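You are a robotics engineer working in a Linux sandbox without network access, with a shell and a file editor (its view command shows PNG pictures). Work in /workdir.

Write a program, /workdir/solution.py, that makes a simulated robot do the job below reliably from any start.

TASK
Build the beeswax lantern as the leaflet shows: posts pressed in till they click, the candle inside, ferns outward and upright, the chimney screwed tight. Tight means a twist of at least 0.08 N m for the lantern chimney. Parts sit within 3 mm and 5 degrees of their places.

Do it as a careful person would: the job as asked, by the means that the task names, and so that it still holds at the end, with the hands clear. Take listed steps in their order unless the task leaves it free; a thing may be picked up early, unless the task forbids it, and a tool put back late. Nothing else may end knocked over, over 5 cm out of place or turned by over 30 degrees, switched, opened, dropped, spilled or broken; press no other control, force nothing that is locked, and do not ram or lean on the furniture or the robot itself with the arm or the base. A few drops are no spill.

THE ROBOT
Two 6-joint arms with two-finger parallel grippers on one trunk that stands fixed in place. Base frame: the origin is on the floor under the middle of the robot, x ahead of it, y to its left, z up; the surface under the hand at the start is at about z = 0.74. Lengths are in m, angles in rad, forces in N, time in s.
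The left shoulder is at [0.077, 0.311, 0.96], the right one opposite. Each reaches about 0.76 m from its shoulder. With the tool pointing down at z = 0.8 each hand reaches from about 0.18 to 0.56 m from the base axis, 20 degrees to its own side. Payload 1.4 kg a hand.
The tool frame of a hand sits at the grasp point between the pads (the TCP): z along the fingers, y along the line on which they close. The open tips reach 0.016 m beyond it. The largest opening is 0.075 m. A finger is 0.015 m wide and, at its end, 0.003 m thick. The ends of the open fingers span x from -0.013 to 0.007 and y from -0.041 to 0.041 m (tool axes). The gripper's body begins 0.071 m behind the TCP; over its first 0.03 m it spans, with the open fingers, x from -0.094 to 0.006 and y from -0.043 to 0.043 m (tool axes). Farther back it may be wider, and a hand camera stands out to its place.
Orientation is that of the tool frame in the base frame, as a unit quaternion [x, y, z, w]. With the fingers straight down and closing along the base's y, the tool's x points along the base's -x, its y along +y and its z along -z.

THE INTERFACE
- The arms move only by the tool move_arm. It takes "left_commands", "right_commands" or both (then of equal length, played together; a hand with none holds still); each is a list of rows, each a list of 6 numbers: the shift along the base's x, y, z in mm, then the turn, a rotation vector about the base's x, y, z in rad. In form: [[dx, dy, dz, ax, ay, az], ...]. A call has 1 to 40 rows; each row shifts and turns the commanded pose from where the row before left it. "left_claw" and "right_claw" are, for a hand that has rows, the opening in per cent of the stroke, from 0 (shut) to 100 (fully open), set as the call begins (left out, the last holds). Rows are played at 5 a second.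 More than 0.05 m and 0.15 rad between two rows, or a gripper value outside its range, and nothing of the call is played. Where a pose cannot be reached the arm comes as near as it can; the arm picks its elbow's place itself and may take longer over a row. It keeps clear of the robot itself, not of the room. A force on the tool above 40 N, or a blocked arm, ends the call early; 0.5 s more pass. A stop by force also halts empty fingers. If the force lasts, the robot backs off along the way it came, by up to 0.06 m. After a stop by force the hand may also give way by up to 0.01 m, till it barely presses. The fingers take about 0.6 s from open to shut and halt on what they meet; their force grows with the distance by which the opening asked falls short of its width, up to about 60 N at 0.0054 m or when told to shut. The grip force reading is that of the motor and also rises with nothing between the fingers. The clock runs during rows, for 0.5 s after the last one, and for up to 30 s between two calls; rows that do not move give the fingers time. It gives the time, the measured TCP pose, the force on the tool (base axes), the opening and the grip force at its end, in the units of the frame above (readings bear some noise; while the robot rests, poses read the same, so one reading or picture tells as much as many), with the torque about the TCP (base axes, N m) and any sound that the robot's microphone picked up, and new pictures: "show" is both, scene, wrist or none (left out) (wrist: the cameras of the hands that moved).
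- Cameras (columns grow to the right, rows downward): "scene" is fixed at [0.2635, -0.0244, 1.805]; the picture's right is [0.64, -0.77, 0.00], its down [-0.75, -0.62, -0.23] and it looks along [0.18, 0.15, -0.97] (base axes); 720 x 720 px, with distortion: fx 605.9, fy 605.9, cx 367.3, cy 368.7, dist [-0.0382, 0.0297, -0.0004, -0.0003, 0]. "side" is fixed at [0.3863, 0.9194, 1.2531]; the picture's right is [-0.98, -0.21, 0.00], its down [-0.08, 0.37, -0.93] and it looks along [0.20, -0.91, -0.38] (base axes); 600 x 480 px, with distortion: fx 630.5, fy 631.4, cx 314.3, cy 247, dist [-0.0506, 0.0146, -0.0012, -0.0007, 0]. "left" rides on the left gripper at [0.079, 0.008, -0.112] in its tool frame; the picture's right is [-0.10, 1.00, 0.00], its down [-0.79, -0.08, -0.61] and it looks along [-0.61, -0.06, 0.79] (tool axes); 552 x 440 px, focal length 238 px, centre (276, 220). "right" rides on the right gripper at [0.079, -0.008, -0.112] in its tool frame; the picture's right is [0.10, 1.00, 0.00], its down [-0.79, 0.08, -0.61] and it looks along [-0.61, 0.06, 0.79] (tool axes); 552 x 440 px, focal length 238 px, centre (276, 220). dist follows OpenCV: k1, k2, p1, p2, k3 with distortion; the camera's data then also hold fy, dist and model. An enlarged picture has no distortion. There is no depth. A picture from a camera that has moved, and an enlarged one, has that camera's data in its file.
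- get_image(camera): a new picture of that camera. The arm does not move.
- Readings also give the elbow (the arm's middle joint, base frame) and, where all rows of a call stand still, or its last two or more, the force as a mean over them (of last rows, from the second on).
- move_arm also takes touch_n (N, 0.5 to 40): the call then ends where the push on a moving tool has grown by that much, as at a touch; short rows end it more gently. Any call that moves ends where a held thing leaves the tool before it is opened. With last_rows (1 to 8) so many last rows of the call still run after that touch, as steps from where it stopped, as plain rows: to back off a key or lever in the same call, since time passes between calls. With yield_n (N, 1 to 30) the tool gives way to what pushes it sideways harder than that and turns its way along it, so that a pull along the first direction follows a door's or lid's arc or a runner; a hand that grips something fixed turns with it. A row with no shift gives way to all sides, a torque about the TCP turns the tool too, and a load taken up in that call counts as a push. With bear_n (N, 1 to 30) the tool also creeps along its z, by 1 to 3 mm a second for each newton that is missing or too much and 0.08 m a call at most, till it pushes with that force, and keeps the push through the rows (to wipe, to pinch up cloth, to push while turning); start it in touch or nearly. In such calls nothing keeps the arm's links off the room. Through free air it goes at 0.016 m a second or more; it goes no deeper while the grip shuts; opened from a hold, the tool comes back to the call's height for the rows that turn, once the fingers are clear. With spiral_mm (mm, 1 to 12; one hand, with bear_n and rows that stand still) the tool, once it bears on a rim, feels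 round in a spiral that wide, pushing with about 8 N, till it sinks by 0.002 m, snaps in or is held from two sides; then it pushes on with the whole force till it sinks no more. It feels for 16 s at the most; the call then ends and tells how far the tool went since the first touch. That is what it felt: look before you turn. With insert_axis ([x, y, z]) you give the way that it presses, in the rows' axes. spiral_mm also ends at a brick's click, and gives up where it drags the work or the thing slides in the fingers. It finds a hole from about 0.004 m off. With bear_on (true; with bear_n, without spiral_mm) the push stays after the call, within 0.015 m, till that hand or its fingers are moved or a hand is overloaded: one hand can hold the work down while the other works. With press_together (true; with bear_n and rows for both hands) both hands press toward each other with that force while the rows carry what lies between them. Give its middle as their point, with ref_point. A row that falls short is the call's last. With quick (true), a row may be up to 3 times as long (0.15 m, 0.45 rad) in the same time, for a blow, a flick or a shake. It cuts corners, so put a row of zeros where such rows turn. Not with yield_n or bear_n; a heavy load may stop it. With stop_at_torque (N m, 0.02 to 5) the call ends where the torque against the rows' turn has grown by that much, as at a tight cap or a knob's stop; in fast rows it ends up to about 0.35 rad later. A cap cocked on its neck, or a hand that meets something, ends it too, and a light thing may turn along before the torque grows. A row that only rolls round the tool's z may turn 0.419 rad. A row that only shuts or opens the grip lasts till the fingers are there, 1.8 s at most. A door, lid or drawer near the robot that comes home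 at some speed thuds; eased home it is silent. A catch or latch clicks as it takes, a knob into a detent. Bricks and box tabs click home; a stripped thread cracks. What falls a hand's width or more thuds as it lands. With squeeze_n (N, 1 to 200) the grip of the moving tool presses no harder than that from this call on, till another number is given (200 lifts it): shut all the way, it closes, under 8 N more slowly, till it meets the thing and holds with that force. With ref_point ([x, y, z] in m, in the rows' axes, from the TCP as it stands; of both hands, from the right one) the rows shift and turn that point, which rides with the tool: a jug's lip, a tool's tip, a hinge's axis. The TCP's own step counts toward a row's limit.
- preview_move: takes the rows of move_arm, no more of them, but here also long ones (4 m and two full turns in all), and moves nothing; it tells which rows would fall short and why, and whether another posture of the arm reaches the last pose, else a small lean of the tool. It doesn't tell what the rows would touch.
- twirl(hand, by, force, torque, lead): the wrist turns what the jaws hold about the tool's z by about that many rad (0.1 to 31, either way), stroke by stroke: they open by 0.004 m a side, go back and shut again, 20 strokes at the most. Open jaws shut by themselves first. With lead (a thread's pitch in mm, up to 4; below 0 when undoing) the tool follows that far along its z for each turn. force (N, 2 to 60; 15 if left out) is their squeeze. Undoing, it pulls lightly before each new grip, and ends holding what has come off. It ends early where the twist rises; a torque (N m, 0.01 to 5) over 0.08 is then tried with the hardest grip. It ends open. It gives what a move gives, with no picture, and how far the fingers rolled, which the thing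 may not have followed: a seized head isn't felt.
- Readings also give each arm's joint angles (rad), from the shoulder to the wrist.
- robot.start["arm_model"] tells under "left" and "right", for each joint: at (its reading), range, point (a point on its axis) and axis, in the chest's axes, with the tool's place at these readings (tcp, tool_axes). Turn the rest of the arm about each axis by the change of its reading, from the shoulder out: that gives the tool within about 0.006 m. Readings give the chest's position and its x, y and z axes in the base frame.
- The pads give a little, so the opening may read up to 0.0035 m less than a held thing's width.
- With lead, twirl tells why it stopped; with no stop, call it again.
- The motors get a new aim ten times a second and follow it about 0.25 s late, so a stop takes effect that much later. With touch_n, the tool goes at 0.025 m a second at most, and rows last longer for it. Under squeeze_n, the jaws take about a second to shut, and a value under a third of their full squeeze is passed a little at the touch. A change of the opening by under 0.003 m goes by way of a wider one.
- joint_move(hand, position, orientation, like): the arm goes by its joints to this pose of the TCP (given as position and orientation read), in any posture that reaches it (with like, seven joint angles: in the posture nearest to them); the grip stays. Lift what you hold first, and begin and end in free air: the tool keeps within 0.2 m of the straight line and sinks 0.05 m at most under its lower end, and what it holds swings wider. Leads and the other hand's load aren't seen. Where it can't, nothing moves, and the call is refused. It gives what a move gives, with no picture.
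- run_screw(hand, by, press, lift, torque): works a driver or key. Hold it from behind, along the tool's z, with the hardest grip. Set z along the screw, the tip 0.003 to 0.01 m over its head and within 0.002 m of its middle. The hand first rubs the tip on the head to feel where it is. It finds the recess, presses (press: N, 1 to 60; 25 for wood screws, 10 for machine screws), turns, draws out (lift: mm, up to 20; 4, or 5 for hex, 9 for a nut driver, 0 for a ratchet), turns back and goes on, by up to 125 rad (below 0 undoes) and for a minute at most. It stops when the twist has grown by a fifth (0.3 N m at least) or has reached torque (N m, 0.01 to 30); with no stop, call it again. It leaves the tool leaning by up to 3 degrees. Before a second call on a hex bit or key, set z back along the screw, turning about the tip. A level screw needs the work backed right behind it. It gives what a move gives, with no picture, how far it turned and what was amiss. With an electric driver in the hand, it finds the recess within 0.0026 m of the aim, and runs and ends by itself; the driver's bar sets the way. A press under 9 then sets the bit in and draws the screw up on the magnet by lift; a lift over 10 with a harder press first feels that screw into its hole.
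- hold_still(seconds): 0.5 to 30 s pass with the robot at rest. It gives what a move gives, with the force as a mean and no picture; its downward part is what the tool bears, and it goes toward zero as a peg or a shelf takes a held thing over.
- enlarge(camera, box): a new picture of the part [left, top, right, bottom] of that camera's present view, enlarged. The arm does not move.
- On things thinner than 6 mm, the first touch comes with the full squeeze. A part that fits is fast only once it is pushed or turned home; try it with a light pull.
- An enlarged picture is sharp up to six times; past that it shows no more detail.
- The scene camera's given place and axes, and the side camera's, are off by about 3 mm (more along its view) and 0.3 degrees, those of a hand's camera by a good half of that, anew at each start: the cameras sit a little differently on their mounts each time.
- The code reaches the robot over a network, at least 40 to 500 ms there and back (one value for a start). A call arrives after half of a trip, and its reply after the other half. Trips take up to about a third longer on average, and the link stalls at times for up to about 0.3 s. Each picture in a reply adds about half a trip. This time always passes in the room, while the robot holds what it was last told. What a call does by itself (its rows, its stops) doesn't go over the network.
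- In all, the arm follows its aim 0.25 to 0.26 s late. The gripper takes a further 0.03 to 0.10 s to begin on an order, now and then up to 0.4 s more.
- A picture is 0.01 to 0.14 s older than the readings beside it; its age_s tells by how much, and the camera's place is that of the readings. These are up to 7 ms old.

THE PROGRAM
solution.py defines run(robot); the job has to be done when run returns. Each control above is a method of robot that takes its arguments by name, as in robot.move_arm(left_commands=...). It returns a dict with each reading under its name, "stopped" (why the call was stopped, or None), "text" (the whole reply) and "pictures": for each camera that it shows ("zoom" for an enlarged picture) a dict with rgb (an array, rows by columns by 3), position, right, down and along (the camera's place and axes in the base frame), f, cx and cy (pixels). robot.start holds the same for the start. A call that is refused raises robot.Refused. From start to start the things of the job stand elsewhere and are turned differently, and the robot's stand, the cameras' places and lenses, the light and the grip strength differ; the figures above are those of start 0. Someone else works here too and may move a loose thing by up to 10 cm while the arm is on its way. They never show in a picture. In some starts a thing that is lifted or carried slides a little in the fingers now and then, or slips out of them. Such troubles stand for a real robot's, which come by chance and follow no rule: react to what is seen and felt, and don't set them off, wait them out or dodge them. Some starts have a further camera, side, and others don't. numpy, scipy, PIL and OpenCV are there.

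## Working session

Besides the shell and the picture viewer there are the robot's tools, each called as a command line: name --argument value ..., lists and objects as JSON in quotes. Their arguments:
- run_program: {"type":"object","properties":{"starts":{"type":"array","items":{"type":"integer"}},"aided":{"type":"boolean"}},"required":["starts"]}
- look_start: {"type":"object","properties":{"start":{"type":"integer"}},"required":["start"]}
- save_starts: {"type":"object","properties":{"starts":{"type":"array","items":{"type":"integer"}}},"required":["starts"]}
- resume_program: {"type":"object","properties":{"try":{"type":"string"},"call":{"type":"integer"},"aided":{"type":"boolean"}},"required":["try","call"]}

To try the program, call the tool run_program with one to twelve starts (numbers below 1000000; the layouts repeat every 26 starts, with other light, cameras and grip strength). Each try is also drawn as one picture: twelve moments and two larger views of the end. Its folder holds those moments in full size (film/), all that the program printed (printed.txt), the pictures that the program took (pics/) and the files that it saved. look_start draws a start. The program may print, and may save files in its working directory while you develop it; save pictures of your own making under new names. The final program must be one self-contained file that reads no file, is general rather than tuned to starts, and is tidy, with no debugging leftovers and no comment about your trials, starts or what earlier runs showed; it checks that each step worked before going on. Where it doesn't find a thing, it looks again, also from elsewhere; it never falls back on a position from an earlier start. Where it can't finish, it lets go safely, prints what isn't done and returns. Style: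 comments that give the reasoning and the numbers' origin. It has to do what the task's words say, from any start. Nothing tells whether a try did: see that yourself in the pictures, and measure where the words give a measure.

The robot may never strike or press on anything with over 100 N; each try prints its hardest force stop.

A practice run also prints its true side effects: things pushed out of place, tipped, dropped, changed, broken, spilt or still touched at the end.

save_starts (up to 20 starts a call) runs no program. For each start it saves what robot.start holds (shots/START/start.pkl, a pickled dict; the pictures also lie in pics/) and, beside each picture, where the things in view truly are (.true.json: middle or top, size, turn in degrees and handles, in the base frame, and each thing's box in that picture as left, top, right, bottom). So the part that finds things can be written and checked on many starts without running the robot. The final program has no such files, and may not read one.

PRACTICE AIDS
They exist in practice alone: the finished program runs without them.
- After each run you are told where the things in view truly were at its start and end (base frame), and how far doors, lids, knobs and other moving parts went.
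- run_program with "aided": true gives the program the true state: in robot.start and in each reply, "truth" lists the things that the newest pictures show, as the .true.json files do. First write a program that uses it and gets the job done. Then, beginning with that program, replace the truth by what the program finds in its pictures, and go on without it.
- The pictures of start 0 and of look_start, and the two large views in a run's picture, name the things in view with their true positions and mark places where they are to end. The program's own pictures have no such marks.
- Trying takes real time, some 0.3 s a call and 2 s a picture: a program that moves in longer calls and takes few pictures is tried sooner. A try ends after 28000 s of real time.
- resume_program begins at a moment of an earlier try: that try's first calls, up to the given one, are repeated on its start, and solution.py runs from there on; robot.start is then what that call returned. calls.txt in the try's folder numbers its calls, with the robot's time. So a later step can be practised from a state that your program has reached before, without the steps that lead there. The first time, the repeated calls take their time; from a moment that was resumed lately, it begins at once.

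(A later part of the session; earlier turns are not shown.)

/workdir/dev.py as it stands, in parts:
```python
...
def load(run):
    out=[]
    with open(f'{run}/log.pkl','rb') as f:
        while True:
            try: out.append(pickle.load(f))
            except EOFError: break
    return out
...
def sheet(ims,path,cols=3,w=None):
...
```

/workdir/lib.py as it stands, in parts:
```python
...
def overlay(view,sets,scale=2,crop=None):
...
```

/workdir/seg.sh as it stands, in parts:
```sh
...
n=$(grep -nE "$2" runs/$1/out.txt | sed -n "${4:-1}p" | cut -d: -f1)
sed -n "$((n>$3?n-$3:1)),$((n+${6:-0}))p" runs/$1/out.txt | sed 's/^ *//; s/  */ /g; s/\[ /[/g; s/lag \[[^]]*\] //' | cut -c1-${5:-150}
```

run_program --starts '[280,306,332,358,269,295]'

```text
start 280: the program ran to its end; ended at 277 s after 121 calls; force stops 0; side effects: none; picture: runs/038_start280/film.png
truly, at the start (base frame, m): lantern base middle [0.605, 0.09, 0.753], turned -75.0 degrees; votive candle middle [0.478, -0.046, 0.765], turned 82.0 degrees; beeswax pane middle [0.436, -0.229, 0.8], turned -71.0 degrees; beeswax pane middle [0.474, -0.216, 0.8], turned -71.0 degrees; beeswax pane middle [0.512, -0.204, 0.8], turned -71.0 degrees; beeswax pane middle [0.549, -0.191, 0.8], turned -71.0 degrees; lantern roof middle [0.673, 0.324, 0.754], turned 0.0 degrees; lantern post middle [0.475, 0.381, 0.814], turned -81.0 degrees; lantern post middle [0.482, 0.334, 0.814], turned -81.0 degrees; lantern post middle [0.49, 0.287, 0.814], turned -81.0 degrees; lantern post middle [0.498, 0.239, 0.814], turned -81.0 degrees; lantern chimney middle [0.754, 0.063, 0.762], turned 41.0 degrees; post holder middle [0.486, 0.31, 0.75], turned -81.0 degrees; pane holder middle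 [0.493, -0.21, 0.753], turned -71.0 degrees
truly, at the end (base frame, m): lantern base middle [0.374, -0.077, 0.753], turned -99.0 degrees; votive candle middle [0.509, -0.34, 0.765], turned 49.0 degrees; beeswax pane middle [0.436, -0.229, 0.8], turned -71.0 degrees; beeswax pane middle [0.474, -0.216, 0.8], turned -71.0 degrees; beeswax pane middle [0.512, -0.204, 0.8], turned -71.0 degrees; beeswax pane middle [0.549, -0.191, 0.8], turned -71.0 degrees; lantern roof middle [0.673, 0.324, 0.754], turned 0.0 degrees; lantern post middle [0.475, 0.381, 0.814], turned -81.0 degrees; lantern post middle [0.482, 0.334, 0.814], turned -81.0 degrees; lantern post middle [0.49, 0.287, 0.814], turned -81.0 degrees; lantern post middle [0.498, 0.239, 0.814], turned -81.0 degrees; lantern chimney middle [0.485, 0.117, 0.762], turned 38.0 degrees; post holder middle [0.486, 0.31, 0.75], turned -81.0 degrees; pane holder middle [0.493, -0.21, 0.753], turned -71.0 degrees
ALL DONE 119

start 306: the program ran to its end; ended at 223 s after 95 calls; force stops 0; side effects: none; picture: runs/038_start306/film.png
truly, at the start (base frame, m): lantern base middle [0.605, 0.09, 0.753], turned -75.0 degrees; votive candle middle [0.478, -0.046, 0.765], turned 82.0 degrees; beeswax pane middle [0.436, -0.229, 0.8], turned -71.0 degrees; beeswax pane middle [0.474, -0.217, 0.8], turned -71.0 degrees; beeswax pane middle [0.512, -0.204, 0.8], turned -71.0 degrees; beeswax pane middle [0.549, -0.191, 0.8], turned -71.0 degrees; lantern roof middle [0.674, 0.324, 0.754], turned 0.0 degrees; lantern post middle [0.475, 0.381, 0.814], turned -81.0 degrees; lantern post middle [0.483, 0.334, 0.814], turned -81.0 degrees; lantern post middle [0.49, 0.287, 0.814], turned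 -81.0 degrees; lantern post middle [0.498, 0.239, 0.814], turned -81.0 degrees; lantern chimney middle [0.754, 0.063, 0.762], turned 41.0 degrees; pane holder middle [0.493, -0.21, 0.753], turned -71.0 degrees; post holder middle [0.486, 0.31, 0.75], turned -81.0 degrees
truly, at the end (base frame, m): lantern base middle [0.376, -0.064, 0.753], turned -100.0 degrees; votive candle middle [0.511, -0.352, 0.765], turned 45.0 degrees; beeswax pane middle [0.436, -0.229, 0.8], turned -71.0 degrees; beeswax pane middle [0.474, -0.217, 0.8], turned -71.0 degrees; beeswax pane middle [0.512, -0.204, 0.8], turned -71.0 degrees; beeswax pane middle [0.549, -0.191, 0.8], turned -71.0 degrees; lantern roof middle [0.674, 0.324, 0.754], turned 0.0 degrees; lantern post middle [0.475, 0.381, 0.814], turned -81.0 degrees; lantern post middle [0.483, 0.334, 0.814], turned -81.0 degrees; lantern post middle [0.49, 0.287, 0.814], turned -81.0 degrees; lantern post middle [0.498, 0.239, 0.814], turned -81.0 degrees; lantern chimney middle [0.812, 0.068, 0.762], turned -133.0 degrees; post holder middle [0.486, 0.31, 0.75], turned -81.0 degrees; pane holder middle [0.493, -0.21, 0.753], turned -71.0 degrees
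GAVE UP chim the chimney is out of reach

start 332: the program ran to its end; ended at 315 s after 128 calls; force stops 0; side effects: none; picture: runs/038_start332/film.png
truly, at the start (base frame, m): lantern base middle [0.605, 0.09, 0.753], turned -75.0 degrees; votive candle middle [0.478, -0.046, 0.765], turned 82.0 degrees; beeswax pane middle [0.436, -0.229, 0.8], turned -71.0 degrees; beeswax pane middle [0.474, -0.217, 0.8], turned -71.0 degrees; beeswax pane middle [0.512, -0.204, 0.8], turned -71.0 degrees; beeswax pane middle [0.549, -0.191, 0.8], turned -71.0 degrees; lantern roof middle [0.674, 0.324, 0.754], turned 0.0 degrees; lantern post middle [0.475, 0.381, 0.814], turned -81.0 degrees; lantern post middle [0.483, 0.334, 0.814], turned -81.0 degrees; lantern post middle [0.49, 0.287, 0.814], turned -81.0 degrees; lantern post middle [0.498, 0.239, 0.814], turned -81.0 degrees; lantern chimney middle [0.754, 0.063, 0.762], turned 41.0 degrees; pane holder middle [0.493, -0.21, 0.753], turned -71.0 degrees; post holder middle [0.486, 0.31, 0.75], turned -81.0 degrees
truly, at the end (base frame, m): lantern base middle [0.384, -0.067, 0.753], turned -97.0 degrees; votive candle middle [0.512, -0.341, 0.765], turned 50.0 degrees; beeswax pane middle [0.436, -0.229, 0.8], turned -71.0 degrees; beeswax pane middle [0.474, -0.217, 0.8], turned -71.0 degrees; beeswax pane middle [0.512, -0.204, 0.8], turned -71.0 degrees; beeswax pane middle [0.549, -0.191, 0.8], turned -71.0 degrees; lantern roof middle [0.674, 0.324, 0.754], turned 0.0 degrees; lantern post middle [0.475, 0.381, 0.814], turned -81.0 degrees; lantern post middle [0.483, 0.334, 0.814], turned -81.0 degrees; lantern post middle [0.49, 0.287, 0.814], turned -81.0 degrees;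 lantern post middle [0.498, 0.239, 0.814], turned -81.0 degrees; lantern chimney middle [0.827, 0.081, 0.762], turned 155.0 degrees; post holder middle [0.486, 0.31, 0.75], turned -81.0 degrees; pane holder middle [0.493, -0.21, 0.753], turned -71.0 degrees
GAVE UP chim the chimney is out of reach

start 358: the program ran to its end; ended at 256 s after 112 calls; force stops 0; side effects: none; picture: runs/038_start358/film.png
truly, at the start (base frame, m): lantern base middle [0.605, 0.09, 0.753], turned -75.0 degrees; votive candle middle [0.478, -0.046, 0.765], turned 82.0 degrees; beeswax pane middle [0.436, -0.229, 0.8], turned -71.0 degrees; beeswax pane middle [0.474, -0.217, 0.8], turned -71.0 degrees; beeswax pane middle [0.512, -0.204, 0.8], turned -71.0 degrees; beeswax pane middle [0.549, -0.191, 0.8], turned -71.0 degrees; lantern roof middle [0.674, 0.324, 0.754], turned 0.0 degrees; lantern post middle [0.475, 0.381, 0.814], turned -81.0 degrees; lantern post middle [0.483, 0.334, 0.814], turned -81.0 degrees; lantern post middle [0.49, 0.287, 0.814], turned -81.0 degrees; lantern post middle [0.498, 0.239, 0.814], turned -81.0 degrees; lantern chimney middle [0.754, 0.063, 0.762], turned 41.0 degrees; pane holder middle [0.493, -0.21, 0.753], turned -71.0 degrees; post holder middle [0.486, 0.31, 0.75], turned -81.0 degrees
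truly, at the end (base frame, m): lantern base middle [0.374, -0.074, 0.753], turned -99.0 degrees; votive candle middle [0.503, -0.341, 0.765], turned 48.0 degrees; beeswax pane middle [0.436, -0.229, 0.8], turned -71.0 degrees; beeswax pane middle [0.474, -0.217, 0.8], turned -71.0 degrees; beeswax pane middle [0.512, -0.204, 0.8], turned -71.0 degrees; beeswax pane middle [0.549, -0.191, 0.8], turned -71.0 degrees; lantern roof middle [0.674, 0.324, 0.754], turned 0.0 degrees; lantern post middle [0.475, 0.381, 0.814], turned -81.0 degrees; lantern post middle [0.483, 0.334, 0.814], turned -81.0 degrees; lantern post middle [0.49, 0.287, 0.814], turned -81.0 degrees; lantern post middle [0.498, 0.239, 0.814], turned -81.0 degrees; lantern chimney middle [0.805, 0.054, 0.762], turned -50.0 degrees; post holder middle [0.486, 0.31, 0.75], turned -81.0 degrees; pane holder middle [0.493, -0.21, 0.753], turned -71.0 degrees
GAVE UP chim the chimney is out of reach

start 269: the program ran to its end; ended at 180 s after 76 calls; force stops 0; side effects: none; picture: runs/038_start269/film.png
truly, at the start (base frame, m): lantern base middle [0.513, -0.006, 0.753], turned 5.0 degrees; votive candle middle [0.455, 0.125, 0.765], turned 105.0 degrees; beeswax pane middle [0.412, -0.292, 0.8], turned -110.0 degrees; beeswax pane middle [0.45, -0.305, 0.8], turned -110.0 degrees; beeswax pane middle [0.487, -0.319, 0.8], turned -110.0 degrees; beeswax pane middle [0.525, -0.333, 0.8], turned -110.0 degrees; lantern roof middle [0.529, 0.474, 0.753], turned 134.0 degrees; lantern post middle [0.364, 0.227, 0.814], turned -129.0 degrees; lantern post middle [0.334, 0.189, 0.814], turned -129.0 degrees; lantern post middle [0.304, 0.152, 0.814], turned -129.0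 degrees; lantern post middle [0.274, 0.115, 0.814], turned -129.0 degrees; lantern chimney middle [0.226, 0.356, 0.762], turned -62.0 degrees; post holder middle [0.319, 0.171, 0.75], turned -129.0 degrees; pane holder middle [0.469, -0.312, 0.753], turned -110.0 degrees; roof rest middle [0.553, 0.355, 0.746], turned -90.0 degrees
truly, at the end (base frame, m): lantern base middle [0.32, -0.046, 0.753], turned -1.0 degrees; votive candle middle [0.455, 0.125, 0.765], turned 105.0 degrees; beeswax pane middle [0.412, -0.292, 0.8], turned -110.0 degrees; beeswax pane middle [0.45, -0.305, 0.8], turned -110.0 degrees; beeswax pane middle [0.487, -0.319, 0.8], turned -110.0 degrees; beeswax pane middle [0.525, -0.333, 0.8], turned -110.0 degrees; lantern roof middle [0.529, 0.474, 0.753], turned 134.0 degrees; lantern post middle [0.364, 0.227, 0.814], turned -129.0 degrees; lantern post middle [0.334, 0.189, 0.814], turned -129.0 degrees; lantern post middle [0.304, 0.152, 0.814], turned -129.0 degrees; lantern post middle [0.274, 0.115, 0.814], turned -129.0 degrees; lantern chimney middle [0.464, 0.262, 0.762], turned -99.0 degrees; pane holder middle [0.469, -0.312, 0.753], turned -110.0 degrees; post holder middle [0.319, 0.171, 0.75], turned -129.0 degrees; roof rest middle [0.553, 0.355, 0.746], turned -90.0 degrees
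ALL DONE 74

start 295: the program ran to its end; ended at 221 s after 114 calls; force stops 0; side effects: none; picture: runs/038_start295/film.png
truly, at the start (base frame, m): lantern base middle [0.513, -0.006, 0.753], turned 5.0 degrees; votive candle middle [0.455, 0.125, 0.765], turned 105.0 degrees; beeswax pane middle [0.412, -0.292, 0.8], turned -110.0 degrees; beeswax pane middle [0.45, -0.305, 0.8], turned -110.0 degrees; beeswax pane middle [0.487, -0.319, 0.8], turned -110.0 degrees; beeswax pane middle [0.525, -0.333, 0.8], turned -110.0 degrees; lantern roof middle [0.529, 0.474, 0.753], turned 134.0 degrees; lantern post middle [0.364, 0.227, 0.814], turned -129.0 degrees; lantern post middle [0.334, 0.189, 0.814], turned -129.0 degrees; lantern post middle [0.304, 0.152, 0.814], turned -129.0 degrees; lantern post middle [0.274, 0.115, 0.814], turned -129.0 degrees; lantern chimney middle [0.226, 0.356, 0.762], turned -62.0 degrees; post holder middle [0.319, 0.171, 0.75], turned -129.0 degrees; pane holder middle [0.469, -0.312, 0.753], turned -110.0 degrees; roof rest middle [0.553, 0.355, 0.746], turned -90.0 degrees
truly, at the end (base frame, m): lantern base middle [0.317, -0.039, 0.753], turned 0.0 degrees; votive candle middle [0.455, 0.125, 0.765], turned 105.0 degrees; beeswax pane middle [0.412, -0.292, 0.8], turned -110.0 degrees; beeswax pane middle [0.45, -0.305, 0.8], turned -110.0 degrees; beeswax pane middle [0.487, -0.319, 0.8], turned -110.0 degrees; beeswax pane middle [0.525, -0.333, 0.8], turned -110.0 degrees; lantern roof middle [0.529, 0.474, 0.753], turned 134.0 degrees; lantern post middle [0.364, 0.227, 0.814], turned -129.0 degrees; lantern post middle [0.334, 0.189, 0.814], turned -129.0 degrees; lantern post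 middle [0.304, 0.152, 0.814], turned -129.0 degrees; lantern post middle [0.274, 0.115, 0.814], turned -129.0 degrees; lantern chimney middle [0.517, 0.228, 0.762], turned -133.0 degrees; pane holder middle [0.469, -0.312, 0.753], turned -110.0 degrees; post holder middle [0.319, 0.171, 0.75], turned -129.0 degrees; roof rest middle [0.553, 0.355, 0.746], turned -90.0 degrees
ALL DONE 112
```

```bash
cd /workdir && for s in 280 306 332 358; do echo == $s; n=$(grep -n "CHECKPOINT 2" runs/038_start$s/out.txt | cut -d: -f1); sed -n "$n,$((n+42))p" runs/038_start$s/out.txt | sed 's/^ *//; s/  */ /g; s/\[ /[/g' | grep -v "^> park\|^> travel" | cut -c1-170; done
```

```text
== 280
CHECKPOINT 2 86 08:16:42
> attempt(.) #86
> set_aside(chimney,.) #86
> take(left,chimney,grip(tilt 63)) #86
> reach_for(left,chimney,grip(tilt 63)) #86
#87 l claw 0.068 [712.9 79.3 830.8] lag [2 -14 -8 4 4 4] F [0.2 -0.5 1.5] w 0.0683 0.0 
> look(left,chimney) #88
fit 17 locate chimney 0.65/190 | hand [1.4, -0.6, 0.7, 1.4, 5.5, -7.8] chimney [-0.5, -1.8, 0.0, 0.6, -0.8, -0.0]
fit 18 locate chimney 0.65/190 | hand [1.4, -0.6, 0.7, 1.4, 5.5, -7.8] chimney [-0.5, -1.8, 0.0, 0.6, -0.8, -0.0]
fit 19 locate chimney 0.65/190 | hand [1.4, -0.8, 0.6, 1.8, 4.6, -6.3] chimney [-0.4, -2.0, 0.1, 1.9, -2.5, -0.1]
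#91 l [736.7 68.3 805.5] lag [-3 -14 10 -12 -2 6] F [-5.1 1.8 1.4] w 0.0683 0.1 
> look(left,chimney) #91
fit 20 locate chimney 0.66/170 | hand [-0.5, -0.5, -0.3, 0.7, -2.0, -0.8] chimney [0.4, 0.6, -0.1, 0.5, 1.2, -0.0]
fit 21 locate chimney 0.67/170 | hand [-0.5, -0.5, -0.3, 0.7, -2.0, -0.8] chimney [0.4, 0.6, -0.1, 0.5, 1.2, -0.0]
fit 22 locate chimney 0.65/176 | hand [-0.5, -0.1, -0.1, 0.1, -1.6, -0.2] chimney [0.5, 1.0, -0.1, 0.4, 1.9, 29.6]
steer True 2 [-0.2 0.7 -1.1 -13.2 -2.9 1.7]
#96 l [737.9 68.7 781.5] lag [1 -10 -1 5 7 -5] F [-9.7 3.3 3.4] w 0.0683 0.0 
steer True 4 [0.1 -0.2 -0.3 1.3 7.1 1.7]
> pinch(left,chimney,grip(tilt 63)) #100
#101 l claw 0.000 [736.1 68.8 779.4] lag [3 -1 0 6 4 -1] F [-1. 0.4 0. ] w 0.0483 51.8 
#102 l [733.8 68.4 782.9] lag [3 22 -4 -6 4 0] F [8.9 -3.4 -4. ] w 0.0483 51.8 
#103 l [729.8 69.8 783. ] lag [2 28 2 9 1 1] F [6.7 -2.4 -3.6] w 0.0483 52.3 
> withdraw(left) #103
#104 l [724.1 71.4 797.7] lag [-1 28 1 18 4 2] F [-1.6 0.6 -1.8] w 0.0483 51.9 
#105 l [456.3 126.8 802.5] lag [4 -3 -4 21 3 -2] F [-0.9 0.7 0.7] w 0.0483 52.5 
#107 l [459.4 126.5 781.6] lag [7 -12 5 18 11 4] F [-2. 0.3 2.5] w 0.0483 52.5 
#108 l [464.8 124.6 780. ] lag [4 -23 2 0 8 0] F [-0.7 0.8 3.7] w 0.0483 51.9 
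> let_go(left,grip(tilt 63)) #108
#109 l [465.1 124.5 780.8] lag [0 -2 0 0 0 0] F [-1.1 -0.7 1.1] w 0.0483 51.7 
#110 l claw 0.059 [465.2 124.5 780.8] lag [2 -2 0 0 2 0] F [0.6 0.4 1.1] w 0.0593 0.2 
#111 l [465.2 125.1 808.6] lag [2 11 -4 -5 5 3] F [1.4 -0.7 -2.2] w 0.0593 0.1 
#112 l [465.2 125.1 808.6] lag [2 11 -4 -5 5 3] F [0.4 -0.3 -2.2] w 0.0593 0.1 
CHECKPOINT 3 112 08:17:37
> attempt(.) #112
> survey() #112
#113 l [250.2 458.9 1020. ] lag [6 3 12 -1 6 2] F [-0.5 -0.2 -1.6] w 0.0593 0.0 
MATCH base 0.94 [372 -77 740] -99
MATCH roof 0.74 [670 327 749] -90
MATCH candle 0.85 [507 -339 740] -5
MATCH chimney 0.8 [483 118 740] -23
== 306
CHECKPOINT 2 72 08:15:50
> attempt(.) #72
> set_aside(chimney,.) #72
> take(left,chimney,grip(tilt 63)) #72
> reach_for(left,chimney,grip(tilt 63)) #72
#73 l claw 0.068 [714.4 69.9 829. ] lag [-3 -12 -7 3 -1 -8] F [0.9 0.2 0.8] w 0.0678 0.2 
> look(left,chimney) #74
fit 10 locate chimney 0.80/192 | hand [-1.3, -1.1, 0.8, 1.5, 7.4, -7.7] chimney [-1.1, 1.4, -0.0, 0.4, -1.8, -0.0]
#77 l [737.3 60.1 805.8] lag [-4 -21 25 -22 -8 6] F [-3.5 2.1 -0.4] w 0.0678 0.0 
> look(left,chimney) #77
fit 11 locate chimney 0.78/172 | hand [-0.4, -0.3, -0.2, 0.2, -2.5, 0.2] chimney [0.2, 0.3, -0.1, -0.1, 1.6, 0.0]
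steer True 2 [0.3 0.4 -1.5 -2. -8.6 -1.5]
#82 l [737.2 59.3 780.5] lag [-2 -14 9 3 6 6] F [-5.5 1.7 1.6] w 0.0678 0.1 
steer True 1 [-1.2 -0.6 -0.4 -0.6 0.3 2.3]
> pinch(left,chimney,grip(tilt 63)) #83
#84 l claw 0.000 [737.4 59.5 780.4] lag [-3 -5 -2 1 -7 4] F [-2.7 1.1 -0.2] w 0.0 39.9 
> let_go(left,grip(tilt 63)) #84
#85 l [738.5 59.1 783.8] lag [0 -2 -8 7 0 0] F [-3.6 0.4 0.5] w 0.0 39.5 
#86 l claw 0.059 [738.5 59.1 783.8] lag [0 -2 -8 7 0 0] F [-1.3 0.5 0.6] w 0.0588 0.0 
#87 l [738.3 58.7 807. ] lag [-1 22 -13 -2 4 -2] F [4.2 -1.6 -1.9] w 0.0588 0.1 
!! TROUBLE the fingers missed the chimney
!! TROUBLE the fingers missed the chimney
!! TROUBLE the fingers missed the chimney
> withdraw(left) #87
#88 l [737.8 58. 823.1] lag [1 18 4 -7 5 -2] F [2.7 -0.5 -1.2] w 0.0588 0.1 
> withdraw(right) #88
> survey() #88
#89 l [252.5 463. 1020.1] lag [4 17 -12 -6 1 0] F [1.5 1. 0.6] w 0.0588 0.0 
MATCH base 0.98 [374 -72 740] -100
MATCH roof 0.77 [676 315 745] -92
MATCH candle 0.76 [509 -362 740] -7
MATCH chimney 0.07 [755 54 740] -20
MATCH pane holder 0.8 [490 -219 740] -72
MATCH post holder 0.57 [487 301 740] -81
FIND chimney 0.63 [810 58 740] -20
FIND roof rest 0.38 [228 107 740] -90
> set_aside(chimney,.) #91
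!! TROUBLE the chimney is out of reach
> withdraw(left) #91
> withdraw(right) #91
> survey() #91
== 332
CHECKPOINT 2 101 08:17:54
> attempt(.) #101
> set_aside(chimney,.) #101
> take(left,chimney,grip(tilt 63)) #101
> reach_for(left,chimney,grip(tilt 63)) #101
#102 l claw 0.068 [718.1 76.8 828.3] lag [1 -13 -2 0 7 5] F [-1.2 -0.4 2.1] w 0.0681 0.0 
> look(left,chimney) #103
fit 11 locate chimney 0.76/192 | hand [0.1, -0.9, 1.0, 2.1, 3.8, -7.8] chimney [-1.8, -1.7, 0.0, 0.7, -0.7, 0.0]
#106 l [739.7 64.6 806.7] lag [-2 -25 25 -13 -4 3] F [-4.6 2. 0.6] w 0.0681 0.1 
> look(left,chimney) #106
fit 12 locate chimney 0.77/176 | hand [0.0, -0.5, -0.2, 0.8, -0.5, -0.7] chimney [0.3, 0.6, -0.0, 0.5, 0.4, -0.0]
steer True 6 [-0.7 -0.2 -1.4 -11.9 -15.4 7.3]
#115 l [740.5 64.4 780.6] lag [5 -16 12 -2 7 -1] F [-3.4 0.8 1.4] w 0.0681 0.0 
steer True 1 [-0.7 0.4 -0.9 -8.4 1.4 -0.8]
> pinch(left,chimney,grip(tilt 63)) #116
#117 l claw 0.000 [741.1 65.6 781.4] lag [2 -8 1 1 0 5] F [1.9 0.4 1.2] w 0.0001 30.7 
> let_go(left,grip(tilt 63)) #117
#118 l [740.5 66.1 780.1] lag [1 0 3 0 2 0] F [-2.6 1.2 1. ] w 0.0001 31.1 
#119 l claw 0.059 [740.7 66. 780.8] lag [0 -1 3 0 0 0] F [-1.4 -0.3 -0.4] w 0.0589 0.2 
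#120 l [738.9 67. 800.4] lag [0 19 5 -15 7 -4] F [1.8 -1.1 -1.3] w 0.0589 0.0 
!! TROUBLE the fingers missed the chimney
!! TROUBLE the fingers missed the chimney
!! TROUBLE the fingers missed the chimney
> withdraw(left) #120
#121 l [737.3 67.1 813.1] lag [1 21 7 -5 7 -4] F [-0.7 0.8 -1.5] w 0.0589 0.0 
> withdraw(right) #121
> survey() #121
#122 l [249.5 459.8 1020.6] lag [0 0 2 -4 3 -1] F [1.1 -2. -1. ] w 0.0589 0.1 
MATCH base 0.92 [386 -68 740] -98
MATCH roof 0.82 [678 323 749] -91
MATCH candle 0.84 [513 -344 740] -5
MATCH chimney 0.03 [756 60 740] -20
MATCH pane holder 0.9 [494 -212 740] -71
MATCH post holder 0.66 [491 309 740] -81
FIND chimney 0.63 [831 77 740] -20
FIND roof rest 0.32 [254 161 740] -91
> set_aside(chimney,.) #124
!! TROUBLE the chimney is out of reach
> withdraw(left) #124
> withdraw(right) #124
> survey() #124
== 358
CHECKPOINT 2 88 08:16:47
> attempt(.) #88
> set_aside(chimney,.) #88
> take(left,chimney,grip(tilt 63)) #88
> reach_for(left,chimney,grip(tilt 63)) #88
#89 l claw 0.068 [721.8 80.9 829.1] lag [2 -11 -13 12 3 9] F [0. -0.2 0.8] w 0.0682 0.1 
> look(left,chimney) #90
fit 14 locate chimney 0.74/192 | hand [-1.4, -0.6, 0.8, 2.0, 3.8, -6.5] chimney [-2.5, -1.6, -0.0, 0.7, -1.1, -0.0]
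#93 l [744.2 70.8 805.1] lag [-3 -16 15 -15 -5 5] F [-5.9 1.5 1. ] w 0.0682 0.0 
> look(left,chimney) #93
fit 15 locate chimney 0.76/174 | hand [-0.6, -0.0, -0.2, -0.1, -1.3, -1.2] chimney [0.2, -0.0, -0.1, 0.6, 0.8, -0.0]
steer True 3 [0.3 0.1 -1. 1.6 -5.3 2.3]
#99 l [744.9 71.4 783.4] lag [-2 -18 7 6 -2 -5] F [-2.9 0.6 1.1] w 0.0682 0.0 
steer True 1 [-0.5 -0. -0.7 2.9 -3.3 1.4]
> pinch(left,chimney,grip(tilt 63)) #100
#101 l claw 0.000 [743.3 70.8 779.1] lag [-1 -7 -7 5 2 -3] F [0.5 0.1 0.7] w 0.0 39.3 
> let_go(left,grip(tilt 63)) #101
#102 l [743.3 70.8 778.8] lag [0 0 3 -5 0 0] F [-1.4 1.5 -0.3] w 0.0 39.2 
#103 l claw 0.059 [743.1 70.9 778.4] lag [0 0 3 -3 1 0] F [0.2 -0.7 0.6] w 0.0585 0.1 
#104 l [741.3 71.6 799.1] lag [2 18 4 -13 5 2] F [4.5 -1.3 -1. ] w 0.0585 0.0 
!! TROUBLE the fingers missed the chimney
!! TROUBLE the fingers missed the chimney
!! TROUBLE the fingers missed the chimney
> withdraw(left) #104
#105 l [738.4 72.1 809.7] lag [1 18 13 -9 3 3] F [-2.5 0.4 -0.9] w 0.0585 0.0 
> withdraw(right) #105
> survey() #105
#106 l [251.2 461.1 1021.2] lag [5 9 -9 -2 1 3] F [1.3 0.6 1.5] w 0.0585 0.1 
MATCH base 0.92 [380 -74 740] -99
MATCH roof 0.84 [679 326 753] -90
MATCH candle 0.89 [510 -342 740] -5
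MATCH chimney 0.03 [762 65 740] -20
MATCH pane holder 0.81 [499 -211 740] -71
MATCH post holder 0.62 [492 313 740] -80
FIND chimney 0.61 [813 57 740] -20
FIND roof rest 0.8 [708 409 740] -90
> set_aside(chimney,.) #108
!! TROUBLE the chimney is out of reach
> withdraw(left) #108
> withdraw(right) #108
> survey() #108
```

```bash
cd /workdir && cat src/25_parts.py
```

```text
# The parts' sizes in m, measured in enlarged pictures. Each part's origin is
# the middle of its underside, with z up.
CORNERS = [(1, 1), (-1, 1), (-1, -1), (1, -1)]
BASE_HALF, BASE_HEIGHT = 0.07, 0.026
SOCKET_AT = 0.052                   # sockets, pins and the roof's holes, from the middle
SOCKET_MOUTH, WELL_MOUTH, WELL_DEPTH = 0.0075, 0.0235, 0.006
POST_HALF, GROOVE_HALF, GROOVE_DEPTH = 0.0088, 0.0029, 0.005
TENON_HALF, TENON = 0.0058, 0.012
POST_TOP, PIN_TOP, PIN_RADIUS = 0.122, 0.132, 0.003
POST_MIDDLE = (TENON + POST_TOP) / 2
PANE_HALF, PANE_THICK, PANE_HEIGHT = 0.047, 0.0045, 0.108
ROOF_HALF, ROOF_THICK, RING_TOP = 0.066, 0.010, 0.013
RING_INNER, RING_OUTER = 0.0205, 0.027
CANDLE_RADIUS, CANDLE_HEIGHT = 0.022, 0.05
CHIMNEY_RADIUS, CHIMNEY_HEIGHT = 0.026, 0.044


def span(middle, half):
    return middle - half, middle + half


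def base_shape():
    shape = Shape()
    shape.box(span(0, BASE_HALF), span(0, BASE_HALF), (0, BASE_HEIGHT), 0.005, foot=0.5)
    for sx, sy in CORNERS:
        x, y = sx * SOCKET_AT, sy * SOCKET_AT
        shape.rectangle(span(x, SOCKET_MOUTH), span(y, SOCKET_MOUTH), BASE_HEIGHT, 0.004)
    shape.circle(WELL_MOUTH, BASE_HEIGHT, 28, weight=0.5)
    return shape.bound(span(0, BASE_HALF), span(0, BASE_HALF), (0, BASE_HEIGHT))


def post_shape():
    shape = Shape()
    for sx, sy in CORNERS:
        shape.box(sorted((sx * GROOVE_HALF, sx * POST_HALF)), sorted((sy * GROOVE_HALF, sy * POST_HALF)),
                  (TENON, POST_TOP), 0.008)
    core = span(0, POST_HALF - GROOVE_DEPTH)
    shape.solids.append(block(core, core, (TENON, POST_TOP)))
    shape.box(span(0, TENON_HALF), span(0, TENON_HALF), (0, TENON), 0.004)
    shape.flank(PIN_RADIUS, POST_TOP, PIN_TOP - 0.003, 3)
    shape.bound(span(0, PIN_RADIUS), span(0, PIN_RADIUS), (POST_TOP, PIN_TOP))
    return shape.bound(span(0, POST_HALF), span(0, POST_HALF), (0, POST_TOP))


def pane_shape():
    shape = Shape()
    shape.box(span(0, PANE_HALF), span(0, PANE_THICK / 2), (0, PANE_HEIGHT), 0.005)
    return shape.bound(span(0, PANE_HALF), span(0, PANE_THICK / 2), (0, PANE_HEIGHT))


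def roof_shape():
    shape = Shape()
    shape.box(span(0, ROOF_HALF), span(0, ROOF_HALF), (0, ROOF_THICK), 0.005, foot=0.7)
    shape.circle(RING_OUTER, RING_TOP, 32)
    shape.circle(RING_INNER, ROOF_THICK + 0.001, 24, weight=0.5)
    for sx, sy in CORNERS:
        shape.circle(0.0033, ROOF_THICK, 8, (sx * SOCKET_AT, sy * SOCKET_AT))
    return shape.bound(span(0, ROOF_HALF), span(0, ROOF_HALF), (0, RING_TOP))


def candle_shape():
    shape = Shape()
    shape.solids.append(drum(CANDLE_RADIUS, 0, CANDLE_RADIUS, CANDLE_HEIGHT))
    shape.circle(CANDLE_RADIUS, 0, 32)
    shape.circle(CANDLE_RADIUS, CANDLE_HEIGHT, 32)
    shape.circle(0.0195, CANDLE_HEIGHT, 32, weight=0.5)
    shape.flank(CANDLE_RADIUS, 0, CANDLE_HEIGHT, 12)
    return shape.bound(span(0, CANDLE_RADIUS), span(0, CANDLE_RADIUS), (0, CANDLE_HEIGHT))


def chimney_shape():
    shape = Shape()
    shape.solids += [drum(RING_INNER, 0, RING_INNER, 0.007), drum(CHIMNEY_RADIUS, 0.007, CHIMNEY_RADIUS, 0.023),
                     drum(0.025, 0.035, 0.001, CHIMNEY_HEIGHT)]
    shape.circle(CHIMNEY_RADIUS, 0.007, 32)
    shape.circle(CHIMNEY_RADIUS, 0.023, 32)
    shape.circle(0.025, 0.035, 32)
    shape.flank(CHIMNEY_RADIUS, 0.007, 0.023, 8)
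    shape.circle(RING_INNER, 0, 24)
    shape.flank(RING_INNER, 0, 0.007, 3)
    return shape.bound(span(0, CHIMNEY_RADIUS), span(0, CHIMNEY_RADIUS), (0, CHIMNEY_HEIGHT))


def post_holder_shape():
    shape = Shape()
    shape.box(span(0, 0.095), span(0, 0.026), (0, 0.02), 0.006, foot=0.5)
    return shape.bound(span(0, 0.095), span(0, 0.026), (0, 0.02))


def pane_holder_shape():
    shape = Shape()
    shape.box(span(0, 0.04), span(0, 0.08), (0, 0.026), 0.006, foot=0.5)
    return shape.bound(span(0, 0.04), span(0, 0.08), (0, 0.026))


def rest_shape():
    shape = Shape()
    for x in (-0.035, 0.035):
        shape.box(span(x, 0.006), span(0, 0.05), (0, 0.012), 0.006, foot=0)
    shape.box(span(0, 0.029), span(0, 0.006), (0, 0.012), 0.006, foot=0)
    return shape.bound(span(0, 0.041), span(0, 0.05), (0, 0.012))


def leaflet_shape():
    """A board that leans back by 36 degrees from its lower edge; its bounds have 0.01 m to spare."""
    shape, lean = Shape(), pose(rot_y(36 * DEG))
    extent = (-0.01, 0.04), span(0, 0.225), (0, 0.34)
    shape.solids.append(block((0, 0.002), span(0, 0.21), (0, 0.33)).moved(lean))
    return shape.bound(*extent, lean).bound((0.05, 0.2), span(0, 0.22), (0, 0.1))


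def trunk_shape():
    """The robot's slab, the arms' pedestals and the pole, as the scene camera shows them."""
    shape = Shape()
    for extent in [((-0.15, 0.168), span(0, 0.425), (0.84, 0.89)), (span(-0.04, 0.04), span(0, 0.04), (0.89, 1.8)),
                   (span(0.06, 0.045), span(0.3, 0.045), (0.89, 1.0)), (span(0.06, 0.045), span(-0.3, 0.045), (0.89, 1.0))]:
        shape.bound(*extent)
        shape.solids.append(block(*extent))
    # The table may end 0.55 m to either side, with a wall close behind its edge.
    return shape.bound((-0.2, 1.2), (0.6, 0.8), (0, 2)).bound((-0.2, 1.2), (-0.8, -0.6), (0, 2))


SHAPES = {"base": base_shape(), "post": post_shape(), "pane": pane_shape(), "roof": roof_shape(),
          "candle": candle_shape(), "chimney": chimney_shape(), "post holder": post_holder_shape(),
          "pane holder": pane_holder_shape(), "roof rest": rest_shape(), "leaflet": leaflet_shape(),
          "trunk": trunk_shape()}


# A finger is a plate that widens toward the tool's -x and thickens outward
# from its tip to the gripper's body: z, its two edges in x, and its thickness,
# as an enlarged picture of the hand shows them.
FINGER_LEVELS = np.array([(-0.072, -0.092, 0.008, 0.025), (-0.062, -0.092, 0.008, 0.025),
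                          (-0.040, -0.052, 0.007, 0.016), (-0.012, -0.030, 0.005, 0.007),
                          (0.016, -0.009, 0.003, 0.003)])
FINGER_TIP = 0.016
FULL_OPENING = 0.075
EMPTY = 0.0015      # shut fingers read less than this; on a pane or a post's pin they read 0.004


def finger_solids(side):
    slices = [[(x, side * y, z) for x in (x0, x1) for y in (0, thick)] for z, x0, x1, thick in FINGER_LEVELS]
    return [Solid(a + b) for a, b in zip(slices, slices[1:])]


def finger_skin():
    points = []
    for z in np.linspace(-0.066, FINGER_TIP, 11):
        x0, x1, thick = (np.interp(z, FINGER_LEVELS[:, 0], column) for column in FINGER_LEVELS.T[1:])
        points += [(x, y, z) for x in np.linspace(x0, x1, math.ceil((x1 - x0) / 0.012) + 1) for y in (0, thick)]
    return np.array(points)


def palm_shape():
    """The gripper's body, the wrist behind it and the camera on its rod."""
    shape = Shape()
    for x, y, z in [((-0.094, 0.008), (-0.044, 0.044), (-0.098, -0.071)),
                    ((-0.092, -0.014), (-0.031, 0.031), (-0.2, -0.098)),
                    ((-0.014, 0.07), (-0.01, 0.01), (-0.14, -0.12))]:
        shape.bound(x, y, z)
    shape.solids = [block(*(B[:3, 3, None] + np.outer(half, (-1, 1)))) for B, half in shape.bounds[:2]]
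    return shape.bound(span(0, 0.013), span(0, 0.021), (-0.024, 0.002), pose(rot_y(-38 * DEG), (0.079, 0, -0.112)))


FINGERS = {side: finger_solids(side) for side in (1, -1)}
FINGER_SKIN = finger_skin()
PALM = palm_shape()
PALM_SKIN = PALM.skin(0.016)


def gripper_shape(opening):
    shape = Shape().include(PALM, np.eye(4))
    shape.solids += [s.moved(shift(y=side * opening / 2)) for side in FINGERS for s in FINGERS[side]]
    shape.bound((-0.094, 0.008), span(0, opening / 2 + 0.025), (-0.071, -0.03))
    return shape.bound((-0.045, 0.008), span(0, opening / 2 + 0.012), (-0.03, FINGER_TIP))


def gripper_skin(opening):
    finger = FINGER_SKIN + (0, opening / 2, 0)
    return np.vstack([PALM_SKIN, finger, finger * (1, -1, 1)])
```

```bash
cd /workdir && python3 -c "
from aid import *
import os
os.chdir('/workdir')
ims=[]
for run,n in (('038_start306',11),('038_start358',15)):
    fit=pickle.load(open('runs/%s/fit%03d.pkl'%(run,n),'rb'))
    ims+=[overlay(v,[],1.2) for v in fit.views]
sheet(ims,'v/f.jpg',2)
"; cat t49.py; sed -n 1,200p src/10_geometry.py | grep -n "JOINT_\|def \|^[A-Z_]* =" 
```

```text
from t25 import *
j=job(20); c,=j.all('chimney'); h=j.hands[0]; ob=Obstacles(j.apart_from(c,j.base),table=False); print(c.T[:3,3])
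for z,tilt,ahead in [(0.018,59,0.023),(0.018,57,0.018)]+[(z,t,a) for z in (0.034,) for t in (59,62,64,65,66,67,68) for a in (0.012,0.016)]:
    g=Grip(tool_at((0,0,z),tilt,pad=(-0.003,0,ahead)),0.05,0.068,0.024,0.012); skin=gripper_skin(g.opening); res=[]
    for turn in turns(36):
        T=c.T@turn@g.tool; q,sp=h.joints_for(T)
        res.append((sp,h.ease(q,sp),apply(T,PALM_SKIN)[:,2].min()-TABLE,min(ob.distances(apply(up(T,k),skin)).min() for k in (0,0.024)),q))
    r=max(res,key=lambda r:r[0]); print(z,tilt,ahead,'spare %.1f ease %.3f table %.1f room %.1f'%(r[0]*1000,r[1],r[2]*1000,r[3]*1000),r[4].round(2))
4:TABLE = 0.74
5:SIDE = {"left": 1.0, "right": -1.0}
6:OTHER = {"left": "right", "right": "left"}
7:DEG = np.pi / 180
8:UPRIGHT = np.array([0.0, 0.0, 1.0])
9:POINT_DOWN = np.diag([-1.0, 1.0, -1.0])     # the tool's axes with the fingers down
12:UPPER_ARM = 0.264
13:FOREARM = np.hypot(0.245, 0.06)
14:FOREARM_BEND = np.arctan2(0.06, 0.245)
15:WRIST_DROP = 0.074
16:WRIST_TO_TCP = np.array([0.044, 0.0, 0.1663])
17:JOINT_LOW = np.array([-2.583, -1.536, 0.035, -1.536, 0.035, -2.059])
18:JOINT_HIGH = np.array([3.019, 2.059, 3.054, 1.536, 3.107, 2.059])
21:def rot_x(a):
26:def rot_y(a):
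31:def rot_z(a):
36:def rotation(vector):
40:def rotation_vector(R):
44:def pose(R=None, p=(0, 0, 0)):
52:def shift(x=0.0, y=0.0, z=0.0):
56:def standing(x, y, yaw, z=TABLE):
60:def inverse(T):
64:def apply(T, points):
68:def nudge(step):
73:def step_of(T):
77:def gap(A, B):
82:def between(A, B, part):
87:def yaw_of(T):
91:def lean_of(T):
95:def wrap(angle, period=2 * np.pi):
99:def unit(v):
103:def tool_axes(heading, tilt):
108:def shoulder(hand):
112:def bearing(hand, point):
117:def chain(hand, q):
135:def forward(hand, q):
139:def jacobian(hand, q):
145:def solve_joints(hand, T, least_bend=0.0):
164:def within_range(hand, q):
168:    return np.clip(q, JOINT_LOW + 0.01, JOINT_HIGH - 0.01)
```

View /workdir/v/f.jpg

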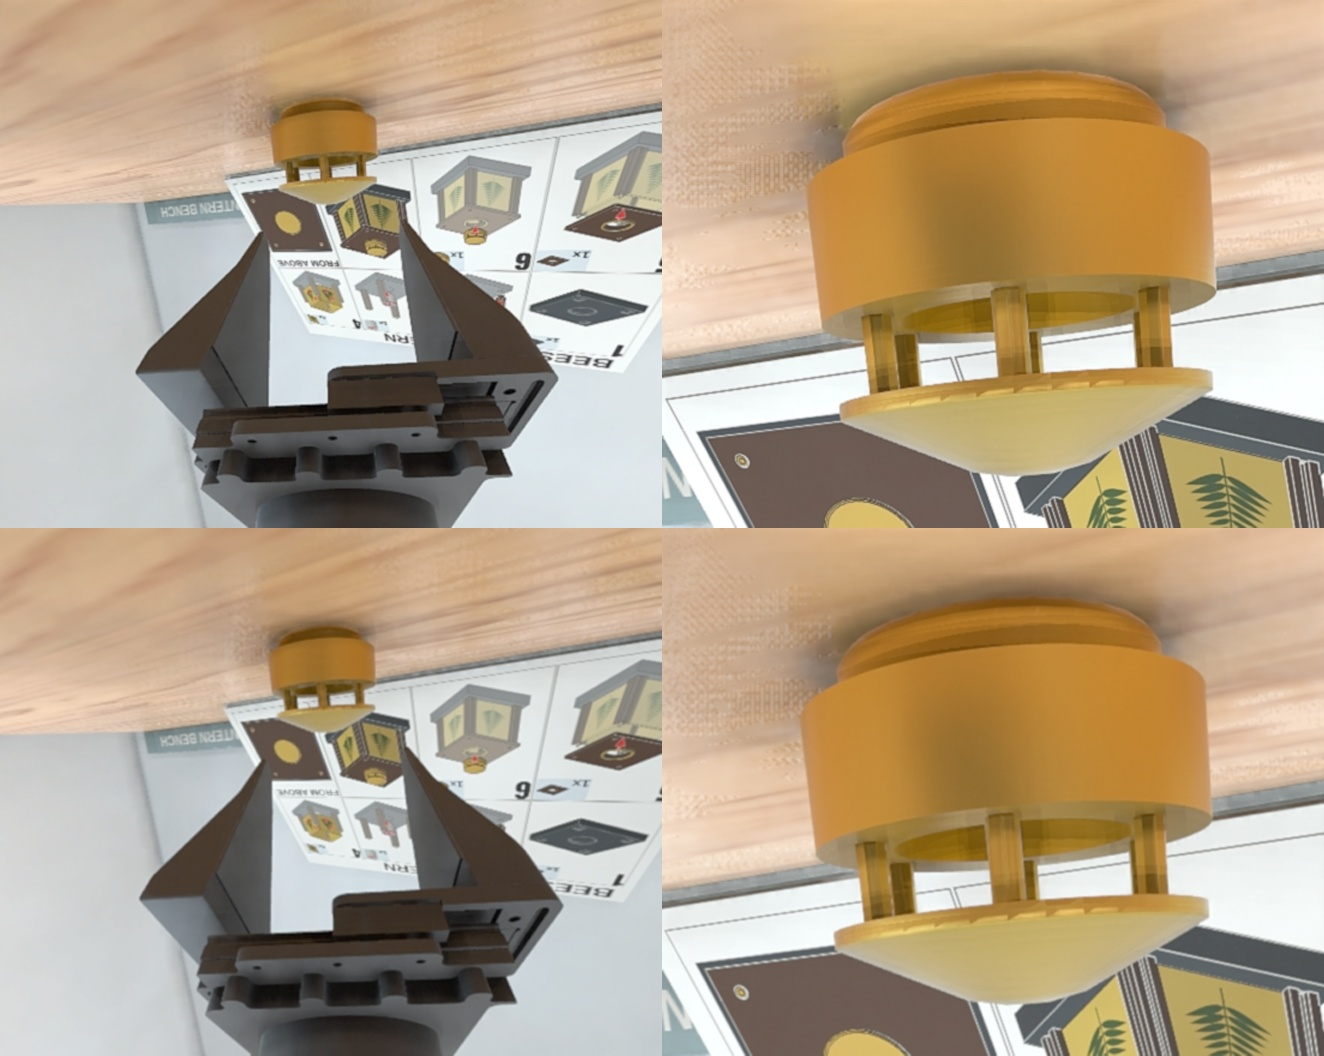

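```bash
cd /workdir && cat t25.py; grep -l "candle,grip(tilt [456]" runs/*/out.txt; grep -h "take(.*\(candle\|chimney\),grip(tilt [456]" runs/03[4-8]*/out.txt | sed 's/^ *//' | sort | uniq -c; grep -l "drag(roof" runs/*/out.txt
```

```text
"""offline feasibility"""
from aid import *
import sys
class Fake:
    class Refused(Exception): pass
    def joint_move(s,**k): raise s.Refused()
    def __init__(s,i): s.start=pickle.load(open('/workdir/shots/%d/start.pkl'%i,'rb')); s.n=0
def job(i):
    i,off=i%1000,i//1000
    j=Job(Fake(i)); d={}
    for k in (i%26+26,i%26):
        for x in s2.truth(k): d[NAMES.get(x['name'],x['name'])]=x
    for t in j.things:
        if t.kind in CUES and t.kind in d:
            x=d[t.kind]; t.T=standing(*x['centre'][:2],x['yaw']*DEG,x['centre'][2]-x['size'][2]/2)
    for h in j.hands: h.calibration.state[3]=off/1000
    p=j.robot.start['pictures']['scene']; c=Chart(View(p,Frame(camera_pose(p)))); j.front_edge=c.front_edge(); j.things.append(Body('leaflet',c.leaflet()))
    return j
def tilt(g): return np.degrees(np.arccos(-g.tool[2,2]))
def say(r): return 'inf' if r[0]==np.inf else '%.1f%s%d'%(r[0],r[1].name[0],round(tilt(r[2])))
EYE=os.environ.get('EYE')
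if __name__=='__main__':
  for i in map(int,sys.argv[1:]):
    t0=time.time(); j=job(i); out='%2d '%i
    goal,way,inway=j.site(); out+='site %.2f %.2f %s|'%(*goal[:2,3],[t.kind for t in inway] or '')
    for t in inway:
        r=j.choose(t,GRIPS[t.kind],j.free_spots(t,[Body('base',T) for T in way]),0.03); out+=' aside '+say(r)
        if len(r)>1: t.T=r[4].T
    out+=' drag '+'/'.join(say(j.hold_for(j.base,GRIPS['base'],between(j.base.T,goal,p))) for p in (1,.6,.3))
    j.base.T=goal
    def mount(part,seats,mouth,tol,forces,clear=0.028):
        global out
        r=j.choose(part,GRIPS[part.kind],seats,mouth+clear); out+=' '+say(r)
        if r[0]>AWKWARD and part.kind in CUES:
            a=j.choose(part,GRIPS[part.kind],j.free_spots(part),0.03); out+='>'+say(a)
            if len(a)>1:
                part.T=a[4].T; r=j.choose(part,GRIPS[part.kind],seats,mouth+clear); out+='>'+say(r)
        seat=r[4] if len(r)>1 else seats[0]
        if len(r)>1 and EYE:
            h=r[1]; par,T0=part.parent,part.T; part.parent,part.T,h.held=h,inverse(r[2].tool),part; h.opening=r[2].width; h.shape=gripper_shape(h.opening)
            j.park(j.other(h)) 
            try: j.insert(h,seat,mouth,tol,clear)
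            except StopIteration:
                e=j.lookout
                if e is None: out+='(NO EYE)'
                else: d=e.camera.world()[:3,3]-up(seat.world(),mouth)[:3,3]; out+='(%.0f %.1f)'%(norm(d)*100,abs(unit(d)@seat.world()[:3,1]))
            h.held=None
        part.T,part.parent=seat.T,j.base; j.mounted.append(part)
    def travel(h,T,claw=None):
        global out
        if EYE and not h.held and h.T[2,3]>0:
            try: Job.travel(j,h,T,claw)
            except Trouble: out+='(X)'; raise
        h.note_joints(h.joints_for(T)[0])
    for h in j.hands: h.follow=lambda *a,**k:True
    def sight(*a): raise StopIteration
    def drag(t,grips,goal,*a,**k):
        global out
        out+=' DRAG %.0fmm %.0fdeg '%(gap(t.T,goal)[0]*1000,gap(t.T,goal)[1]/DEG)+say(j.hold_for(t,grips,goal)); t.T=goal
    j.bring_base=lambda:None; j.travel=travel; j.sight=sight; j.drag=drag
    j.mount=mount; last=None
    for st in j.steps()[3:-1]:
        if st!=last: out+=' |'+st.__name__[6:8]
        last=st
        try: st()
        except Trouble as e: out+=' !!'+str(e)
    print(out,'%.0fs'%(time.time()-t0),flush=True)
runs/028_start117/out.txt
runs/034_start208/out.txt
runs/034_start219/out.txt
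runs/034_start221/out.txt
runs/036_start253/out.txt
      1 > take(left,candle,grip(tilt 65)) #262
      1 > take(left,chimney,grip(tilt 40)) #610
      1 > take(left,chimney,grip(tilt 40)) #674
      1 > take(left,chimney,grip(tilt 59)) #651
      1 > take(left,chimney,grip(tilt 59)) #674
      1 > take(left,chimney,grip(tilt 63)) #101
      1 > take(left,chimney,grip(tilt 63)) #72
      1 > take(left,chimney,grip(tilt 63)) #86
      1 > take(left,chimney,grip(tilt 63)) #88
      1 > take(right,candle,grip(tilt 42)) #233
      1 > take(right,candle,grip(tilt 50)) #200
      1 > take(right,candle,grip(tilt 56)) #297
      1 > take(right,chimney,grip(tilt 40)) #619
runs/030_start162/out.txt
runs/033_start162/out.txt
runs/034_start214/out.txt
runs/034_start233/out.txt
```

```bash
cd /workdir && sed -n 100,172p src/10_geometry.py; grep -n "SYMMETRY" -A2 src/*.py | head
```

```text
    return v / np.maximum(norm(v, axis=-1, keepdims=True), 1e-12)


def tool_axes(heading, tilt):
    """Fingers tilted from straight down toward `heading`; they close level."""
    return rot_z(heading) @ rot_y(-tilt) @ POINT_DOWN


def shoulder(hand):
    return np.array([0.06, 0.3 * SIDE[hand], 0.96])


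def bearing(hand, point):
    d = np.asarray(point)[:2] - shoulder(hand)[:2]
    return math.atan2(d[1], d[0])


def chain(hand, q):
    """The tool's pose, and a point on and the direction of each joint's axis."""
    s = SIDE[hand]
    R1 = rot_z(-s * q[0])
    p2 = shoulder(hand) + R1[:, 0] * 0.02
    R2 = R1 @ rot_y(q[1])
    p3 = p2 + R2[:, 2] * UPPER_ARM
    R3 = R2 @ rot_y(q[2] - np.pi / 2)
    p4 = p3 + R3 @ (0.245, 0, 0.06)
    R4 = R3 @ rot_y(q[3] - np.pi / 2)
    p5 = p4 - R4[:, 2] * WRIST_DROP
    R5 = R4 @ rot_x(s * (q[4] - np.pi / 2))
    R = R5 @ rot_z(s * q[5]) @ POINT_DOWN
    points = np.array([shoulder(hand), p2, p3, p4, p5, p5])
    axes = np.array([-s * UPRIGHT, R1[:, 1], R1[:, 1], R1[:, 1], s * R4[:, 0], s * R5[:, 2]])
    return pose(R, p5 + R @ WRIST_TO_TCP), points, axes


def forward(hand, q):
    return chain(hand, q)[0]


def jacobian(hand, q):
    """The TCP's shift and turn (base axes) for each joint's turn."""
    T, points, axes = chain(hand, q)
    return np.vstack([np.cross(axes, T[:3, 3] - points).T, axes.T])


def solve_joints(hand, T, least_bend=0.0):
    """Joint angles (elbow up) for a tool pose, or for the nearest within reach, and the reach to spare in m."""
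    s, R = SIDE[hand], T[:3, :3]
    w = T[:3, 3] - R @ WRIST_TO_TCP - shoulder(hand)
    swing = math.atan2(w[1], w[0])
    M = rot_z(-swing) @ R @ POINT_DOWN
    pitch = math.atan2(M[0, 2], M[2, 2])
    sway = -math.asin(min(1.0, max(-1.0, M[1, 2])))
    roll = math.atan2(M[1, 0], M[1, 1])
    r = math.hypot(w[0], w[1]) - 0.02 + WRIST_DROP * math.sin(pitch)
    z = w[2] + WRIST_DROP * math.cos(pitch)
    d = math.hypot(r, z)
    bend = math.acos(min(math.cos(least_bend), max(-1.0, (d * d - UPPER_ARM ** 2 - FOREARM ** 2) / (2 * UPPER_ARM * FOREARM))))
    q2 = math.atan2(r, z) - math.atan2(FOREARM * math.sin(bend), UPPER_ARM + FOREARM * math.cos(bend))
    q3 = bend + FOREARM_BEND
    q = np.array([-s * swing, q2, q3, pitch - q2 - q3 + np.pi, s * sway + np.pi / 2, s * roll])
    return q, UPPER_ARM + FOREARM - d


def within_range(hand, q):
    """The nearest joint angles inside the ranges, with the elbow not quite straight."""
    if q[2] < FOREARM_BEND + 0.1:
        q = solve_joints(hand, forward(hand, q), least_bend=0.1)[0]
    return np.clip(q, JOINT_LOW + 0.01, JOINT_HIGH - 0.01)




src/35_survey.py:17:SYMMETRY = {"base": 4, "post": 4, "pane": 1, "roof": 4, "candle": 36, "chimney": 36,
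src/35_survey.py-18-            "pane holder": 2, "post holder": 2, "roof rest": 2}
src/35_survey.py-19-FALLEN = (0.004, 0.005, 0.005, 0.06, 0.06, 0.01)        # the spread of a lying post's pose; one end may rest on something
--
src/35_survey.py:132:        period = 2 * np.pi / (SYMMETRY[thing.kind] if len(family) in (1, 5) else 1)
src/35_survey.py-133-        for member in family:
src/35_survey.py-134-            if member.kind in CUES:
--
src/70_work.py:297:        symmetry, best = turns(SYMMETRY[thing.kind]), (np.inf,)
src/70_work.py-298-        held = thing.parent in self.hands
```

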